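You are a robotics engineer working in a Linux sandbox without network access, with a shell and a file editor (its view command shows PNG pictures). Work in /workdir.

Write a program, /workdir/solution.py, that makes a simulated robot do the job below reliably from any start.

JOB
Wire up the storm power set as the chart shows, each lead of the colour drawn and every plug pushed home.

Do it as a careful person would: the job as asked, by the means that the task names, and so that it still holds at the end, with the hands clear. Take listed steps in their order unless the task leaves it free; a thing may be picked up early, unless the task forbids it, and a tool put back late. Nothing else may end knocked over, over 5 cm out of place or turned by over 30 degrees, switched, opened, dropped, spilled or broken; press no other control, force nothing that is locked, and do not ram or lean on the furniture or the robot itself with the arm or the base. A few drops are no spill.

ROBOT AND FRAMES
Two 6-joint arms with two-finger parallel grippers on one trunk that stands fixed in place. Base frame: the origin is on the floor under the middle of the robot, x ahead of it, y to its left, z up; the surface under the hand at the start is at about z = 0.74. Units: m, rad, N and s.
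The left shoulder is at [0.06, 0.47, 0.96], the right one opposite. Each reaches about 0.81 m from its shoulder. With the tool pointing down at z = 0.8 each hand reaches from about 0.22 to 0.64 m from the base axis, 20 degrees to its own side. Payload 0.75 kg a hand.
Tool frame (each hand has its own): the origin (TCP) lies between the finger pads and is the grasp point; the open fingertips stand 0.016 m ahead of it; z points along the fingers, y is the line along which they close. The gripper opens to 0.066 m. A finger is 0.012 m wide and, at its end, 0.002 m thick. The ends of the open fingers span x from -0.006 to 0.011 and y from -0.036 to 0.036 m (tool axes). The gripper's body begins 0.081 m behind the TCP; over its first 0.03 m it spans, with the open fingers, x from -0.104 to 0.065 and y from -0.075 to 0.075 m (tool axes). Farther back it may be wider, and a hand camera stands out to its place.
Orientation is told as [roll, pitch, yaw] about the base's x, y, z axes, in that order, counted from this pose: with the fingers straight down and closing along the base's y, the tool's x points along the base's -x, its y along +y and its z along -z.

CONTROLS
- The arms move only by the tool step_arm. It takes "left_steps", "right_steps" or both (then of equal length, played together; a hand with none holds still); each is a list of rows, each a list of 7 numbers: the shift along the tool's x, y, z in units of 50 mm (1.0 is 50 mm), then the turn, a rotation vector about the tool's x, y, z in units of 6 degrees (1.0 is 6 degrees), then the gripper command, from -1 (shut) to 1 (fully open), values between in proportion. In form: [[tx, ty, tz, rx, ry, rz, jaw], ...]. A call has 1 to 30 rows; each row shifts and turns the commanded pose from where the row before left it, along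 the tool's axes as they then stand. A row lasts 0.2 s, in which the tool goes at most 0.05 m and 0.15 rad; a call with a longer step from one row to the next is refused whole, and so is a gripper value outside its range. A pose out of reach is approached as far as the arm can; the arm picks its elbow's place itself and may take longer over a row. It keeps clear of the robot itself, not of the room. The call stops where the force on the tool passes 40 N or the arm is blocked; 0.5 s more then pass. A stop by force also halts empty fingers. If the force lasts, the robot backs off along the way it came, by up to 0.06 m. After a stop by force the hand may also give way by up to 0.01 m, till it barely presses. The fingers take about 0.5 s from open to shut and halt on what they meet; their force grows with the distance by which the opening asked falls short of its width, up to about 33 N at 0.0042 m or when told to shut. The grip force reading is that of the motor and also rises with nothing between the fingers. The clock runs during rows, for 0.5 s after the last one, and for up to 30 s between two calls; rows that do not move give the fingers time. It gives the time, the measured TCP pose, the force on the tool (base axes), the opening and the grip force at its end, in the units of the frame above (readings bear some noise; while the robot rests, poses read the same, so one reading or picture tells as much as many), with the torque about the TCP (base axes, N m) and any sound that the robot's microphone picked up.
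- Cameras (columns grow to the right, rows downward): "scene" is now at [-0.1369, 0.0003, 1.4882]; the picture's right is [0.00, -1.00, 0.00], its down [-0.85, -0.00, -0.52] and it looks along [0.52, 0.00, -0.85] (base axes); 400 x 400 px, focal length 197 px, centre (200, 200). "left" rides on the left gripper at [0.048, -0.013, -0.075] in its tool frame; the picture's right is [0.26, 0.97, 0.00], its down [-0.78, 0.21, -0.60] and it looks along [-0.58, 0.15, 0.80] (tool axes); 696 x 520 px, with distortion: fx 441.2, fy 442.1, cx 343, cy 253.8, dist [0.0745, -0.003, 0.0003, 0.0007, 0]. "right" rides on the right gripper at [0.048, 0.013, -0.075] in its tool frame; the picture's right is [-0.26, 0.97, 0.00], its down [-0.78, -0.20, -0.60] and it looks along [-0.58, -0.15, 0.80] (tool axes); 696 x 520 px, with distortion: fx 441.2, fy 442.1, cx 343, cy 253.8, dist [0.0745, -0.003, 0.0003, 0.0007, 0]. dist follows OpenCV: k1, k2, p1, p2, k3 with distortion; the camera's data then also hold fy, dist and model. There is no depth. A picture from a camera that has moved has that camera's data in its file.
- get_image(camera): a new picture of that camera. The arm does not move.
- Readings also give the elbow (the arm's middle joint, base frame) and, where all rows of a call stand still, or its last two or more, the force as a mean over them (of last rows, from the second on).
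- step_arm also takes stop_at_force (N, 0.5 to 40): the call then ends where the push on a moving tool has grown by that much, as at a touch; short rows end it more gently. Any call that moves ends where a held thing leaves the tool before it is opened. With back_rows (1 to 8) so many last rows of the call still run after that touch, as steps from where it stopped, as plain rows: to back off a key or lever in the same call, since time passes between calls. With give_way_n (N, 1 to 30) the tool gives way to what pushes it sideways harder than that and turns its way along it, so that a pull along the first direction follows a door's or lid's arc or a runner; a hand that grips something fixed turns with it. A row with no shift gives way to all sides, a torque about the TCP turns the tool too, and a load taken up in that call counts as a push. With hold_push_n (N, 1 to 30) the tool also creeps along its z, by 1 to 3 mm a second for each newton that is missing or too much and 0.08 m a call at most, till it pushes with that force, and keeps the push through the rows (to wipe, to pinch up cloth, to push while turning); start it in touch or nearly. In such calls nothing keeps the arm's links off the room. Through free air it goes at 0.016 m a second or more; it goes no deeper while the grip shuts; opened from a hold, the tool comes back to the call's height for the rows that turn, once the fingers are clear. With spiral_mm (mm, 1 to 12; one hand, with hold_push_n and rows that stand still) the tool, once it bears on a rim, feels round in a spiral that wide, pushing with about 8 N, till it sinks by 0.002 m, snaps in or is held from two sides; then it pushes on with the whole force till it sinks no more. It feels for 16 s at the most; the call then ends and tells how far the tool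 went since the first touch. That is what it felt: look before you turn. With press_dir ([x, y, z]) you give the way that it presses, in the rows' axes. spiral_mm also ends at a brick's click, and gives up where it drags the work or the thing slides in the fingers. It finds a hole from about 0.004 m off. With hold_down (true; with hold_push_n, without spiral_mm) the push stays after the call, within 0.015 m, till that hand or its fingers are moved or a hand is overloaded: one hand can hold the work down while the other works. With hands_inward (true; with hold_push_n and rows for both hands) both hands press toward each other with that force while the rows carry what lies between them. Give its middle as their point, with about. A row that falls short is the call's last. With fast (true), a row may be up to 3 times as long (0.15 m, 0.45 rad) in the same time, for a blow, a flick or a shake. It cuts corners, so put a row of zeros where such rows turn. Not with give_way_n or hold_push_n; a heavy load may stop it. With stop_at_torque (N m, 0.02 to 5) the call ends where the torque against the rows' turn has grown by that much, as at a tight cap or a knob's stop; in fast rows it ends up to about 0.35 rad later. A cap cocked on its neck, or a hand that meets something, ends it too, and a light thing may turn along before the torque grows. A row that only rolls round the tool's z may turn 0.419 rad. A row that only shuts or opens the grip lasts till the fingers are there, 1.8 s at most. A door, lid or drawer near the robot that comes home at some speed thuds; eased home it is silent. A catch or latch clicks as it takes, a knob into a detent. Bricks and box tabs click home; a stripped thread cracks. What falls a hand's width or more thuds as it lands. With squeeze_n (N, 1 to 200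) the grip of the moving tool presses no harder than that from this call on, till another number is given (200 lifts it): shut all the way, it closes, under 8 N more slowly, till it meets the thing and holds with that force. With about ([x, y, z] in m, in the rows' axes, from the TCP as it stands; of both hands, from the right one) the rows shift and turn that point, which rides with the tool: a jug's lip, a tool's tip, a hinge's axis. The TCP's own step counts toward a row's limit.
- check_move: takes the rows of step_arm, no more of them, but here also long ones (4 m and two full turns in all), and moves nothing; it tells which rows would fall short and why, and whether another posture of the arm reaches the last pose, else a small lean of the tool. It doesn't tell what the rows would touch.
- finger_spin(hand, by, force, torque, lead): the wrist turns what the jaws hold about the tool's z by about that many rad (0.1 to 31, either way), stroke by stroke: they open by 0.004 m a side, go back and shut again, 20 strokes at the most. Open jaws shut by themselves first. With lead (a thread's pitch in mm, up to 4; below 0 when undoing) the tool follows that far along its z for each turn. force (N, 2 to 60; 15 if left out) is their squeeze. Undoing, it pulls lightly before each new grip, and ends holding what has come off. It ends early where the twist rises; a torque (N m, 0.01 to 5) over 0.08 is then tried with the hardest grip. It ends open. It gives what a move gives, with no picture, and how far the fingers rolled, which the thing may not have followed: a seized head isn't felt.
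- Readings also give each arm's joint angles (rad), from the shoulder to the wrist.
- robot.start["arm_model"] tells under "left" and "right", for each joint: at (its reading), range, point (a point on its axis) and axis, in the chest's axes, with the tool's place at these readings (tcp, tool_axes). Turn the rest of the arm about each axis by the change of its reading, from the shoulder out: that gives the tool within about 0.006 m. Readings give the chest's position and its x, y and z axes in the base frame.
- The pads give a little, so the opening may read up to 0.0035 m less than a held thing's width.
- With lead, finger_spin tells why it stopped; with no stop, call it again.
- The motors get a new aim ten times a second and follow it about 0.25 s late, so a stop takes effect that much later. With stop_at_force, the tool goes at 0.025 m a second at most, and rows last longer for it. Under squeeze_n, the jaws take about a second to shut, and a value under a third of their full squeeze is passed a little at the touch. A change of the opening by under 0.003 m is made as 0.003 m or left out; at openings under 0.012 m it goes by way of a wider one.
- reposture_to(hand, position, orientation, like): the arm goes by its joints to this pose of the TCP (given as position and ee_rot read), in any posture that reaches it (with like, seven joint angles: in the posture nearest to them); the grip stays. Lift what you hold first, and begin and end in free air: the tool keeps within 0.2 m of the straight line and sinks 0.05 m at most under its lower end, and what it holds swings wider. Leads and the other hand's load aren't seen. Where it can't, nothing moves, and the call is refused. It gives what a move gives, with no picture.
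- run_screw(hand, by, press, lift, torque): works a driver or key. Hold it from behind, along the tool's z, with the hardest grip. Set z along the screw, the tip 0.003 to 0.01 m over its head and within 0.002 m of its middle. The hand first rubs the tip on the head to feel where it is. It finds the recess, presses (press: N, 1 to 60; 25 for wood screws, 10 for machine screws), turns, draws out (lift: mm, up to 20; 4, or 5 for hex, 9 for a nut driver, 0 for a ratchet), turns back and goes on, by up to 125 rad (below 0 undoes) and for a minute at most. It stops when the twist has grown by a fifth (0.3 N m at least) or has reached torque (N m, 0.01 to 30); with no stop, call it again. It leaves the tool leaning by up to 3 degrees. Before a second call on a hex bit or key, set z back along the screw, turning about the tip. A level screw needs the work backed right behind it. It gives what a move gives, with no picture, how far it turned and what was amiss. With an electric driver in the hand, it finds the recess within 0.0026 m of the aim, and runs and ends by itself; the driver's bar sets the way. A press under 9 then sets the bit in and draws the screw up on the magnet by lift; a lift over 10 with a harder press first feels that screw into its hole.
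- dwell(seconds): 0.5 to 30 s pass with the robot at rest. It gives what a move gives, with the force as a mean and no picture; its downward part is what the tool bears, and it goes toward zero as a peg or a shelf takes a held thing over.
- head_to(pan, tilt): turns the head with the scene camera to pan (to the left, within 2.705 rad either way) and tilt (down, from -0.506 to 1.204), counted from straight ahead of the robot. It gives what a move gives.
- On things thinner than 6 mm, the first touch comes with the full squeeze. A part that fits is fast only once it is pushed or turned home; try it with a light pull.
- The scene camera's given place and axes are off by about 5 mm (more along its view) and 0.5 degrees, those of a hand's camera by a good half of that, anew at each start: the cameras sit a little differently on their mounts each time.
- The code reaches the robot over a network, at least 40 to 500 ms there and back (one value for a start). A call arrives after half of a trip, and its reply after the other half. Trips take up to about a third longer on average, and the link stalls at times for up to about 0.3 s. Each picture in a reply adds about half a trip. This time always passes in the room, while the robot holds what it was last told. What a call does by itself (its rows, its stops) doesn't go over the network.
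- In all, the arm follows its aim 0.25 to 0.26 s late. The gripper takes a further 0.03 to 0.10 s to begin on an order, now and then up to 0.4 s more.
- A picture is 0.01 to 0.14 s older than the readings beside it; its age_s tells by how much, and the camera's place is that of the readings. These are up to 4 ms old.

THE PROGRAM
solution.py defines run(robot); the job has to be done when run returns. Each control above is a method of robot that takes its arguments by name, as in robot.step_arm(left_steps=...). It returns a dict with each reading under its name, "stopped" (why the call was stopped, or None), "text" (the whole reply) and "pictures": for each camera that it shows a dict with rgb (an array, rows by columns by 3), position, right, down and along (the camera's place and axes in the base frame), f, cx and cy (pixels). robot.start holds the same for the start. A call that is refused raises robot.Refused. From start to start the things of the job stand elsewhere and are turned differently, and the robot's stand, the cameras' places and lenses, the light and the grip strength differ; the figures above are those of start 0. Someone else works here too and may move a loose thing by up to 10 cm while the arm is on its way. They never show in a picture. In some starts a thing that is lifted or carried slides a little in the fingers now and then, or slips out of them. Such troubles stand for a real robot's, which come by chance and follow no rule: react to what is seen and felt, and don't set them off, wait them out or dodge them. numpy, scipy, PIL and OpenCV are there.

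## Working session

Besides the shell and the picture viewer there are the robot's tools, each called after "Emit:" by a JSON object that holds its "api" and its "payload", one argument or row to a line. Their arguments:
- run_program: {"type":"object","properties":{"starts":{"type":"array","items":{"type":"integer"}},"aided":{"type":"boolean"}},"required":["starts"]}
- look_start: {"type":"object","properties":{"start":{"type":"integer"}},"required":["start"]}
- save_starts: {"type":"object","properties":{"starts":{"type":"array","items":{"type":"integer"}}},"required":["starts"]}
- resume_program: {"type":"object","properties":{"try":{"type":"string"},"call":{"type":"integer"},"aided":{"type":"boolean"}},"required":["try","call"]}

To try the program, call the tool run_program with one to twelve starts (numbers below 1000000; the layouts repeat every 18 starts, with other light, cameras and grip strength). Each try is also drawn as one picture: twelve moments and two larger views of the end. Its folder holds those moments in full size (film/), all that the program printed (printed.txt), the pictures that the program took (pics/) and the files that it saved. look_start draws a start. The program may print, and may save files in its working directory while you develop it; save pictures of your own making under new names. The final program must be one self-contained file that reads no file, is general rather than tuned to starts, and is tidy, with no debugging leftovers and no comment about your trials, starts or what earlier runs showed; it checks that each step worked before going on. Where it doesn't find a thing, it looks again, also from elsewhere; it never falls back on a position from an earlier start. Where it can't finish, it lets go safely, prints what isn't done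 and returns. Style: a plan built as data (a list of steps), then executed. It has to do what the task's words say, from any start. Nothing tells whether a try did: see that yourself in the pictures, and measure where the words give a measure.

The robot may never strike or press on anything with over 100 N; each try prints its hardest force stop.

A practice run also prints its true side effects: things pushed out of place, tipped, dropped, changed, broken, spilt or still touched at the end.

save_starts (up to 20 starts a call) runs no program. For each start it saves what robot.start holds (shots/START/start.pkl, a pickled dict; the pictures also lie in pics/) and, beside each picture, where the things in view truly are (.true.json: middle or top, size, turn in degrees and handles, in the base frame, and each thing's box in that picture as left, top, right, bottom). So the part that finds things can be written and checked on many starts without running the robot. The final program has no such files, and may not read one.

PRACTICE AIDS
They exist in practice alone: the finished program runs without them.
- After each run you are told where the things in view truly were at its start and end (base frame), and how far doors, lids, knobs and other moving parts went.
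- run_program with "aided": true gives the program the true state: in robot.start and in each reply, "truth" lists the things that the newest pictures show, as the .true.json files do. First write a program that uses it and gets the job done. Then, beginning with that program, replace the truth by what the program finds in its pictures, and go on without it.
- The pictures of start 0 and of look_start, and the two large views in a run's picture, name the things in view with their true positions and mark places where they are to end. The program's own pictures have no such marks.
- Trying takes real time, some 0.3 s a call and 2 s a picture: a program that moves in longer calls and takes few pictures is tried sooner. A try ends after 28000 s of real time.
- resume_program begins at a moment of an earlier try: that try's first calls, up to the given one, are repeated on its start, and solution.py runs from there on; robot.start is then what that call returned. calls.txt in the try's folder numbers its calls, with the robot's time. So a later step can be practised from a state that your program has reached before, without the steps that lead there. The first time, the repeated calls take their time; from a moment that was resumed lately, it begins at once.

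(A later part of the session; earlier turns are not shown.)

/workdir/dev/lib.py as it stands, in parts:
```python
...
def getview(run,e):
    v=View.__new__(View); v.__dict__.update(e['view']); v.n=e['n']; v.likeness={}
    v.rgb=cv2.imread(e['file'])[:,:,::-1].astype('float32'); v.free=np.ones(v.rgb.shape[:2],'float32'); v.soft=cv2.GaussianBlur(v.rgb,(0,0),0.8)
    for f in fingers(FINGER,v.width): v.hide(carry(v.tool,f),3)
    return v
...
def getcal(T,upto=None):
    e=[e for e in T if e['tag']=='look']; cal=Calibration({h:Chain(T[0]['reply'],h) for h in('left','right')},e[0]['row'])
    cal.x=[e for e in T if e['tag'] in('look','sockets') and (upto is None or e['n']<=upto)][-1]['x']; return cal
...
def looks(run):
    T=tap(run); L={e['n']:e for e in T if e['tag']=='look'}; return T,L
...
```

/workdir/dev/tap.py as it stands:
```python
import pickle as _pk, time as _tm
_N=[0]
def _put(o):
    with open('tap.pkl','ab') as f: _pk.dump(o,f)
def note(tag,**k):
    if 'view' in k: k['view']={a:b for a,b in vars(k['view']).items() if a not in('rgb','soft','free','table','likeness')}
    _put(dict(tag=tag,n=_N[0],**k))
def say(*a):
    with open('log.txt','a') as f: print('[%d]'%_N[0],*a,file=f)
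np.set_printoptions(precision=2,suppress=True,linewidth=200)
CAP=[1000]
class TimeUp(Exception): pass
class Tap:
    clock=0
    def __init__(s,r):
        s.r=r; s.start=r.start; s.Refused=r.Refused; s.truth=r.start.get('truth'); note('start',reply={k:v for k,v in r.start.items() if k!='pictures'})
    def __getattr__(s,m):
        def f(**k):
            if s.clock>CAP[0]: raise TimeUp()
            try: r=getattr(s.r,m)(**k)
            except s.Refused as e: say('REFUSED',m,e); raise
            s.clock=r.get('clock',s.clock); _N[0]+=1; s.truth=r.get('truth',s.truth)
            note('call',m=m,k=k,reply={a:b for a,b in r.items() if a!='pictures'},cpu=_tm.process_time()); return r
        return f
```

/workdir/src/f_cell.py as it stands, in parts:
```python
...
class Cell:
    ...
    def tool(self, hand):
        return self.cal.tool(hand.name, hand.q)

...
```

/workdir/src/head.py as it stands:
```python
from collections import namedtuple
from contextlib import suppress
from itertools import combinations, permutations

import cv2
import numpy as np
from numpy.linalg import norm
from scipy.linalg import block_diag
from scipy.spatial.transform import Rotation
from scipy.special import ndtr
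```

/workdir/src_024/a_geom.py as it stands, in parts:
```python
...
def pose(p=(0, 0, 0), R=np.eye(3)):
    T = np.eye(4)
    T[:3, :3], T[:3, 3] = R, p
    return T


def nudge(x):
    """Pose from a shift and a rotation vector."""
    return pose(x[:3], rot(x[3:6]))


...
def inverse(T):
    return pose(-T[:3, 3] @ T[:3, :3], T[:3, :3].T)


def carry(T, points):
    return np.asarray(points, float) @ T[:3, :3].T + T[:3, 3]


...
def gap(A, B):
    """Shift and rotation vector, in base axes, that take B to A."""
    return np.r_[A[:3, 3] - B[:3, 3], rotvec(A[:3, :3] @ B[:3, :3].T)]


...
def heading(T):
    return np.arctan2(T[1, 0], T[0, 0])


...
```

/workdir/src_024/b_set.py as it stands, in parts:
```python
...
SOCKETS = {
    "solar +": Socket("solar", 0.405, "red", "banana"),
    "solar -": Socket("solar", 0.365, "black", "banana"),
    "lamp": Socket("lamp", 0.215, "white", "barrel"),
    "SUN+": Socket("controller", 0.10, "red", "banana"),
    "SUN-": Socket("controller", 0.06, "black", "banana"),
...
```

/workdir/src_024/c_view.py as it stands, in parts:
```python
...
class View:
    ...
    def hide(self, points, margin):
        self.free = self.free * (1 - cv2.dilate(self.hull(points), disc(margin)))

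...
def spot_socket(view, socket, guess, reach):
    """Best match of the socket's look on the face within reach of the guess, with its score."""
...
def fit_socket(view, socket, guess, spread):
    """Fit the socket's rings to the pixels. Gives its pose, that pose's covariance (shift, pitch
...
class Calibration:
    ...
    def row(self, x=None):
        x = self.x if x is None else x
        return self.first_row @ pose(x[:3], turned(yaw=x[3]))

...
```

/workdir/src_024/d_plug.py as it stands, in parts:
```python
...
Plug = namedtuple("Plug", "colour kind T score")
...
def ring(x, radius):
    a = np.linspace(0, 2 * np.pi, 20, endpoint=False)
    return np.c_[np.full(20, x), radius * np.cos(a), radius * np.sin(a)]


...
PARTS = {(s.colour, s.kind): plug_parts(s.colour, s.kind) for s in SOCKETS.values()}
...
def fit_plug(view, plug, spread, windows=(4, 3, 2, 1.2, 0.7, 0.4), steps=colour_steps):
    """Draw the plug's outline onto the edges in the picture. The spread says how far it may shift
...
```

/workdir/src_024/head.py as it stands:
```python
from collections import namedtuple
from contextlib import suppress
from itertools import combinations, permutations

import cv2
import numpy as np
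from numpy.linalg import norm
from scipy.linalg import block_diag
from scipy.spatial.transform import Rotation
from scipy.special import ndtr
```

View /workdir/v/a.png

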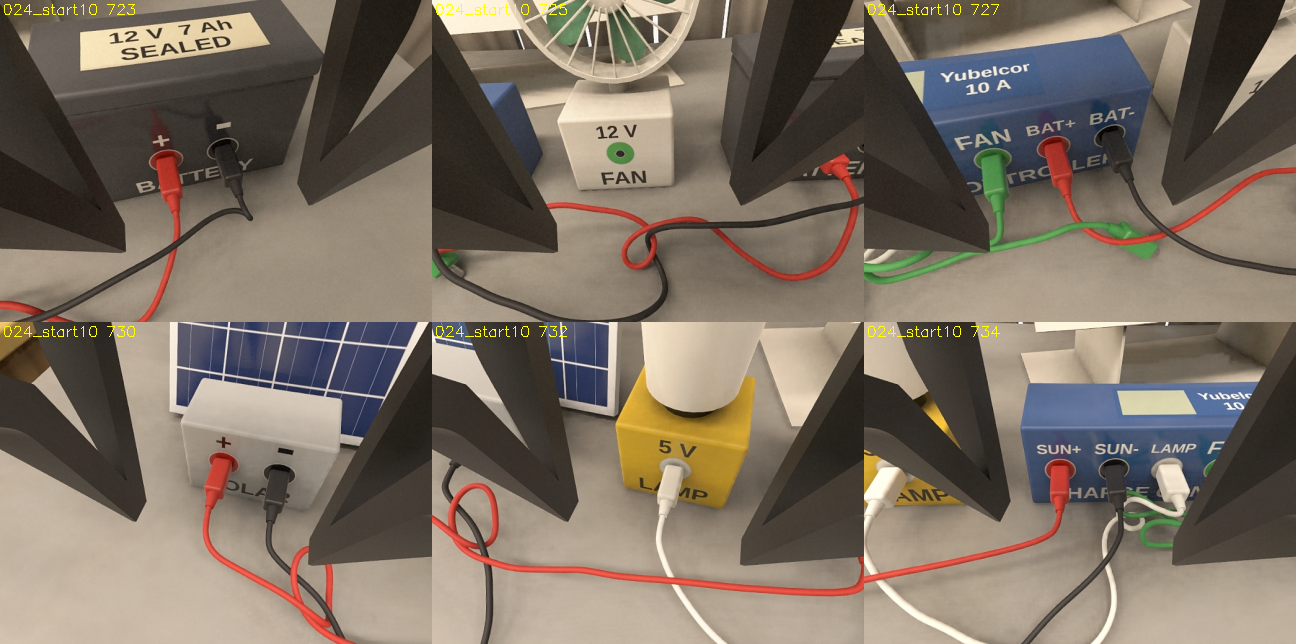

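```bash
cd /workdir/dev; cat > t55.py <<'E'
from lib import *
def examine(cal,view,name):
    socket,guess,free=SOCKETS[name],cal.socket(name),view.free
    spot,sc=spot_socket(view,socket,guess,0.005)
    bare=fit_socket(view,socket,spot,[0.003]*3+[0.01]*2)
    parts=PARTS[socket.colour,socket.kind]
    for part in parts[:2]: view.hide(carry(guess,part),6)
    fit=fit_socket(view,socket,guess,[0.001,0.003,0.003,0.01,0.01])
    place=pose(fit[0][:3,3],guess[:3,:3]) if fit and fit[2]>0.75 else guess
    view.free=free; view.hide(carry(place,ring(0,0.0125)),1)
    plug=Plug(socket.colour,socket.kind,place,0); out=[]
    for steps in (colour_steps,any_steps):
        fits=[fit_plug(view,plug._replace(T=place@nudge([x,0,0,0,0,yaw])),[0.003,0.0015,0.0004,0.3,0.02,0.08],(2,1.5,1,0.7),steps) for x in(0,-0.005,-0.01) for yaw in(0,0.2,-0.2)]
        b=max(fits,key=lambda f:f.score); d=inverse(place)@b.T; out.append((b,d))
    view.free=free
    return sc,bare[2] if bare else 0,fit[2] if fit else 0,gap(place,guess)[:3]*1e3,out
ims=[]
for run in sorted(os.path.basename(f) for f in glob.glob('/workdir/runs/024_start*')):
    T,L=looks(run); cal=getcal(T); ns=[e['n'] for e in T if e['tag']=='inspect']
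    for n in ns:
        v=getview(run,L[n]); y=carry(inverse(cal.row()),v.T[:3,3]+0.19*(v.tool[:3,:3]@[-0.64,0,0.77]))[1]
        for name in SOCKETS:
            if abs(SOCKETS[name].y-y)<0.055:
                sc,bare,rs,g,out=examine(cal,v,name)
                s='%s %-9s spot %.2f bare %.2f ring %.2f'%(run[9:],name,sc,bare,rs)
                if bare<0.88: s+=''.join(' | %.2f x%5.1f yaw%3.0f'%(b.score,d[0,3]*1e3,np.degrees(heading(d))) for b,d in out)
                print(s)
E
python3 t55.py | awk '{k=$0; print k}' | sort -k2,3 | cut -c1-100
```

```text
0 BAT+      spot 0.97 bare 0.93 ring 0.97
10 BAT+      spot 0.69 bare 0.39 ring 0.91 | 0.72 x -1.0 yaw  0 | 0.74 x -1.0 yaw  0
12 BAT+      spot 0.98 bare 0.94 ring 0.98
16 BAT+      spot 0.68 bare 0.38 ring 0.92 | 0.73 x -1.8 yaw  1 | 0.72 x -1.7 yaw  1
3 BAT+      spot 0.69 bare 0.45 ring 0.87 | 0.72 x -1.6 yaw  1 | 0.74 x -1.7 yaw  1
8 BAT+      spot 0.70 bare 0.42 ring 0.93 | 0.72 x -1.4 yaw -0 | 0.74 x -1.3 yaw  0
0 BAT-      spot 0.71 bare 0.68 ring 0.92 | 0.63 x -0.8 yaw  0 | 0.73 x -0.8 yaw  0
10 BAT-      spot 0.71 bare 0.63 ring 0.92 | 0.61 x -0.3 yaw  2 | 0.71 x -0.3 yaw  1
12 BAT-      spot 0.95 bare 0.92 ring 0.98
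3 BAT-      spot 0.72 bare 0.72 ring 0.91 | 0.56 x -0.2 yaw  1 | 0.71 x -0.4 yaw  1
8 BAT-      spot 0.93 bare 0.94 ring 0.93
0 FAN       spot 0.54 bare 0.33 ring 0.86 | 0.65 x -0.4 yaw -0 | 0.61 x -0.4 yaw  0
10 FAN       spot 0.47 bare 0.41 ring 0.89 | 0.66 x -1.1 yaw  2 | 0.63 x -0.9 yaw  1
12 FAN       spot 0.54 bare 0.36 ring 0.92 | 0.62 x -1.2 yaw  4 | 0.62 x  0.1 yaw -0
16 FAN       spot 0.52 bare 0.45 ring 0.89 | 0.65 x -0.8 yaw  2 | 0.64 x -0.3 yaw  1
3 FAN       spot 0.48 bare 0.42 ring 0.83 | 0.61 x -1.4 yaw  4 | 0.49 x-12.0 yaw -8
8 FAN       spot 0.48 bare 0.38 ring 0.90 | 0.74 x -0.9 yaw -2 | 0.72 x -1.1 yaw -4
0 LAMP      spot 0.30 bare 0.71 ring 0.97 | 0.73 x -1.4 yaw -0 | 0.72 x -1.6 yaw -0
10 LAMP      spot 0.23 bare 0.61 ring 0.92 | 0.70 x  0.6 yaw  1 | 0.72 x  0.1 yaw  0
12 LAMP      spot 0.23 bare 0.68 ring 0.93 | 0.82 x -1.0 yaw -1 | 0.81 x -1.3 yaw -1
16 LAMP      spot 0.23 bare 0.70 ring 0.94 | 0.80 x -0.5 yaw -0 | 0.81 x -0.9 yaw -0
3 LAMP      spot 0.29 bare 0.74 ring 0.97 | 0.77 x -0.9 yaw -1 | 0.77 x -1.3 yaw -1
8 LAMP      spot 0.30 bare 0.74 ring 0.96 | 0.79 x  0.4 yaw -0 | 0.82 x  0.2 yaw -0
0 SUN+      spot 0.60 bare 0.37 ring 0.86 | 0.73 x -2.3 yaw  0 | 0.74 x -2.4 yaw  1
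10 SUN+      spot 0.70 bare 0.42 ring 0.87 | 0.72 x -1.2 yaw  0 | 0.68 x -1.4 yaw  1
12 SUN+      spot 0.66 bare 0.43 ring 0.95 | 0.73 x -1.5 yaw -1 | 0.69 x -2.0 yaw -0
16 SUN+      spot 0.98 bare 0.97 ring 0.99
3 SUN+      spot 0.60 bare 0.37 ring 0.88 | 0.72 x -1.6 yaw -0 | 0.73 x -1.5 yaw  0
0 SUN-      spot 0.73 bare 0.67 ring 0.89 | 0.60 x -0.6 yaw -0 | 0.73 x -0.6 yaw -1
10 SUN-      spot 0.70 bare 0.60 ring 0.90 | 0.64 x -0.2 yaw -2 | 0.69 x -0.6 yaw -0
12 SUN-      spot 0.69 bare 0.61 ring 0.93 | 0.47 x -0.5 yaw  0 | 0.63 x -0.3 yaw -1
16 SUN-      spot 0.71 bare 0.66 ring 0.92 | 0.57 x -4.2 yaw -0 | 0.67 x -3.4 yaw -0
3 SUN-      spot 0.71 bare 0.68 ring 0.90 | 0.61 x -0.6 yaw -0 | 0.73 x -0.3 yaw -1
8 SUN-      spot 0.72 bare 0.69 ring 0.91 | 0.59 x -0.7 yaw  2 | 0.74 x -0.4 yaw  1
0 battery + spot 0.96 bare 0.93 ring 0.97
10 battery + spot 0.63 bare 0.28 ring 0.91 | 0.73 x -1.6 yaw -0 | 0.74 x -1.5 yaw -0
12 battery + spot 0.95 bare 0.94 ring 0.98
16 battery + spot 0.65 bare 0.37 ring 0.90 | 0.70 x -1.2 yaw  0 | 0.71 x -0.6 yaw  0
3 battery + spot 0.66 bare 0.40 ring 0.83 | 0.70 x -1.6 yaw  0 | 0.69 x -1.4 yaw  0
8 battery + spot 0.63 bare 0.39 ring 0.88 | 0.73 x -1.6 yaw -0 | 0.73 x -1.4 yaw  0
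0 battery - spot 0.66 bare 0.65 ring 0.92 | 0.56 x -0.0 yaw -3 | 0.63 x -0.1 yaw -0
10 battery - spot 0.65 bare 0.62 ring 0.93 | 0.60 x -0.6 yaw -2 | 0.63 x -0.4 yaw -0
12 battery - spot 0.96 bare 0.92 ring 0.98
16 battery - spot 0.67 bare 0.69 ring 0.94 | 0.55 x -0.3 yaw -3 | 0.62 x  0.1 yaw -0
3 battery - spot 0.64 bare 0.71 ring 0.92 | 0.55 x -1.1 yaw  0 | 0.66 x -1.0 yaw -0
8 battery - spot 0.95 bare 0.95 ring 0.98
0 fan       spot 0.66 bare 0.55 ring 0.83 | 0.75 x -0.1 yaw -0 | 0.64 x -0.6 yaw  3
10 fan       spot 0.98 bare 0.98 ring 0.98
12 fan       spot 0.65 bare 0.64 ring 0.88 | 0.75 x  0.3 yaw  1 | 0.70 x  0.4 yaw  1
16 fan       spot 0.66 bare 0.59 ring 0.84 | 0.72 x -1.0 yaw  2 | 0.70 x -1.0 yaw  2
3 fan       spot 0.67 bare 0.55 ring 0.88 | 0.73 x  0.5 yaw  0 | 0.67 x  0.4 yaw  3
8 fan       spot 0.66 bare 0.51 ring 0.92 | 0.76 x -0.8 yaw -4 | 0.68 x -2.4 yaw -5
0 lamp      spot 0.44 bare 0.61 ring 0.81 | 0.77 x -0.3 yaw -1 | 0.78 x -0.5 yaw -0
10 lamp      spot 0.45 bare 0.33 ring 0.78 | 0.76 x -1.3 yaw  0 | 0.80 x -1.4 yaw  1
12 lamp      spot 0.50 bare 0.37 ring 0.83 | 0.79 x -1.8 yaw  0 | 0.81 x -1.9 yaw  0
16 lamp      spot 0.53 bare 0.33 ring 0.83 | 0.81 x -1.9 yaw  0 | 0.81 x -2.1 yaw  1
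3 lamp      spot 0.48 bare 0.57 ring 0.82 | 0.79 x -0.4 yaw -1 | 0.79 x -0.5 yaw -1
8 lamp      spot 0.47 bare 0.58 ring 0.85 | 0.79 x -0.5 yaw -1 | 0.80 x -0.8 yaw -0
0 solar +   spot 0.69 bare 0.50 ring 0.80 | 0.72 x -0.4 yaw  0 | 0.68 x -0.1 yaw -0
10 solar +   spot 0.69 bare 0.47 ring 0.81 | 0.71 x  0.2 yaw  0 | 0.71 x  0.3 yaw  2
12 solar +   spot 0.72 bare 0.50 ring 0.87 | 0.70 x -0.8 yaw  0 | 0.70 x -0.6 yaw  2
16 solar +   spot 0.71 bare 0.53 ring 0.78 | 0.72 x -0.4 yaw -0 | 0.66 x  0.3 yaw -0
3 solar +   spot 0.70 bare 0.49 ring 0.25 | 0.74 x -2.0 yaw -0 | 0.69 x -1.2 yaw  1
8 solar +   spot 0.68 bare 0.47 ring 0.75 | 0.72 x -1.0 yaw  0 | 0.70 x -0.7 yaw -0
0 solar -   spot 0.83 bare 0.65 ring 0.95 | 0.66 x -0.2 yaw -0 | 0.66 x -0.1 yaw -0
10 solar -   spot 0.82 bare 0.61 ring 0.94 | 0.66 x -0.3 yaw  0 | 0.66 x -0.2 yaw  0
12 solar -   spot 0.83 bare 0.63 ring 0.93 | 0.64 x -0.1 yaw -0 | 0.67 x -0.1 yaw -1
16 solar -   spot 0.82 bare 0.66 ring 0.90 | 0.67 x -1.9 yaw  1 | 0.65 x -1.8 yaw  0
3 solar -   spot 0.83 bare 0.67 ring 0.93 | 0.67 x -1.4 yaw -1 | 0.68 x -1.0 yaw -0
8 solar -   spot 0.83 bare 0.66 ring 0.95 | 0.68 x -0.9 yaw  1 | 0.69 x -0.7 yaw  1
```

```bash
cd /workdir; wc -l src/*; cat dev/build.sh; cat src/e_hand.py
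```

```text
  137 src/a_geom.py
   55 src/b_set.py
  238 src/c_view.py
  212 src/d_plug.py
  104 src/e_hand.py
  221 src/f_cell.py
  109 src/g_grasp.py
  260 src/h_fetch.py
   11 src/head.py
  198 src/i_insert.py
   22 src/z_plan.py
 1567 total
#!/bin/bash
# build.sh [experiment file]: development build; build.sh final: tidy build
cd /workdir
if [ "$1" = final ]; then cat src/head.py src/[a-z]_*.py | grep -v '#D$' > solution.py
elif [ -n "$1" ]; then cat src/head.py dev/tap.py src/[a-z]_*.py $1 > solution.py
else cat src/head.py dev/tap.py src/[a-z]_*.py > solution.py; fi
python3 -m py_compile solution.py && python3 dev/names.py && wc -l solution.py
# ---------------------------------------------------------------- moving an arm

class Trouble(Exception):
    """A step didn't work as meant."""


class Hand:
    """One arm, moved along paths of joint angles. Sag and friction leave each joint short of its
    aim by an amount that depends on the way it last went; that is added in advance."""

    FULL, TIGHT = 0.066, 0.005
    STIFFNESS = np.array([170, 300, 400, 82, 200, 13])
    SAG = 1e-3 * np.array([0, -22.7, -6.8, -0.8, 0, 1])
    FRICTION = 1e-3 * np.array([2.4, 18.3, 7.5, 1.5, 3.5, 2.5])

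    def __init__(self, robot, name):
        self.robot, self.name, self.side = robot, name, 1 if name == "left" else -1
        self.chain = Chain(robot.start, name)
        self.way, self.bias = np.ones(6), np.zeros(6)
        self.opening, self.adrift, self.snapped, self.pops = self.FULL, True, False, 0
        self.grasp = self.held = None
        self.take(robot.start)
        self.aim = self.q.copy()

    def take(self, reply):
        self.reply = reply
        read = pose(reply[self.name + "_position"], turned(*reply[self.name + "_ee_rot"]) @ DOWN)
        self.q = self.chain.refine(read, np.array(reply[self.name + "_joint angles"])[JOINTS], 1, 1e-3)
        self.width = reply[self.name + "_grip_width"]
        heard = str(reply.get("heard"))
        self.snapped = self.snapped or "snap" in heard
        self.pops += "pop" in heard
        if reply.get("heard") and heard != "snap": say("HEARD", heard)  #D
        self.force = np.array(reply.get(self.name + "_mean force", reply[self.name + "_contact_force"]))

    def anchor(self, q):
        """Go to q by an absolute command, so that the aim is known exactly again."""
        T = self.chain.forward(q)
        angles = Rotation.from_matrix(T[:3, :3] @ DOWN).as_euler("xyz")
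        try:
            self.take(self.robot.reposture_to(hand=self.name, position=T[:3, 3].tolist(),
                                              orientation=angles.tolist(), like=np.insert(q, 2, 0).tolist()))
        except self.robot.Refused:
            return
        self.adrift = bool(self.reply["stopped"]) or np.abs(self.q - q).max() > 0.1
        self.aim, self.bias = self.q.copy() if self.adrift else q.copy(), np.zeros(6)

    def play(self, aims, pace=1.0, rest=1, **options):
        """Send the aims as rows, then rest for some rows. Raises Trouble where the arm is stopped."""
        rows, now, jaw = [], self.chain.forward(self.aim), 2 * self.opening / self.FULL - 1
        for aim in aims:
            arc = [self.chain.forward(q) for q in np.linspace(self.aim, aim, 5)]
            span = 4 * np.max([[norm(d[:3]) / 0.044, norm(d[3:]) / 0.13] for d in map(gap, arc[1:], arc)])
            count = int(max(span, np.abs(aim - self.aim).max() / 0.14) / pace) + 1
            for q in np.linspace(self.aim, aim, count + 1)[1:]:
                then = self.chain.forward(q)
                step, now = inverse(now) @ then, then
                rows.append([*(step[:3, 3] / 0.05).tolist(), *np.degrees(rotvec(step[:3, :3]) / 6).tolist(), jaw])
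            self.aim = np.array(aim)
        rows += [[0, 0, 0, 0, 0, 0, jaw]] * rest
        for first in range(0, len(rows), 30):
            self.take(self.robot.step_arm(**{self.name + "_steps": rows[first:first + 30]}, **options))
            short = any("out of reach" in key for key in self.reply)
            if self.reply["stopped"] or short:
                self.aim, self.adrift = self.aim_for(self.q, 0), True
                raise Trouble(f"the {self.name} arm stopped: {self.reply['stopped'] or 'out of reach'}")

    def aim_for(self, q, way):
        """The aim that leaves the joints at q when they come from that way. The shoulder's load grows with the reach."""
        load = np.ones(6)
        load[1] = norm((self.chain.forward(q)[:3, 3] - self.chain.points[1])[:2]) / 0.45
        return q + self.bias + load * (self.SAG + way * self.FRICTION)

    def follow(self, path, pace=1.0, learn=0.5):
        """Move through the joint angles of the path, and learn that share of the miss at its end."""
        aims, before = [], self.q
        for before, q in zip([self.q] + path, path):
            way = np.where(abs(q - before) > 0.0008, np.sign(q - before), self.way)
            if np.any(way != self.way):
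                aims.append(self.aim_for(before, way))
            self.way = way
            aims.append(self.aim_for(q, way))
        self.play(aims, pace)
        note("follow", hand=self.name, path=path, q=self.q, aim=self.aim, before=before, way=self.way, bias=self.bias.copy(), learn=learn)  #D
        driven = ((self.q - before) * self.way > 0.001) | (abs(path[-1] - before) > 0.003)
        self.bias += learn * np.where(driven, path[-1] - self.q, 0).clip(-0.02, 0.02)

    def press(self, q, force, lever):
        """Aim past q by what makes the soft joints exert the force at that lever from the TCP."""
        torques = self.chain.forward(q, True)[1].T @ np.r_[force, cross(lever, force)]
        self.play([self.aim_for(q, self.way) + torques / self.STIFFNESS], pace=0.2, rest=2)

    def ease(self, q):
        """Aim so that the arm, standing near q, neither pushes nor pulls."""
        self.play([self.aim_for(q, 0)], pace=0.3)

    def grip(self, opening, **options):
        self.opening = min(opening, self.FULL)
        self.play([], rest=3, **options)

    def holds_plug(self):
        return self.opening == self.TIGHT and self.width > 0.009
```

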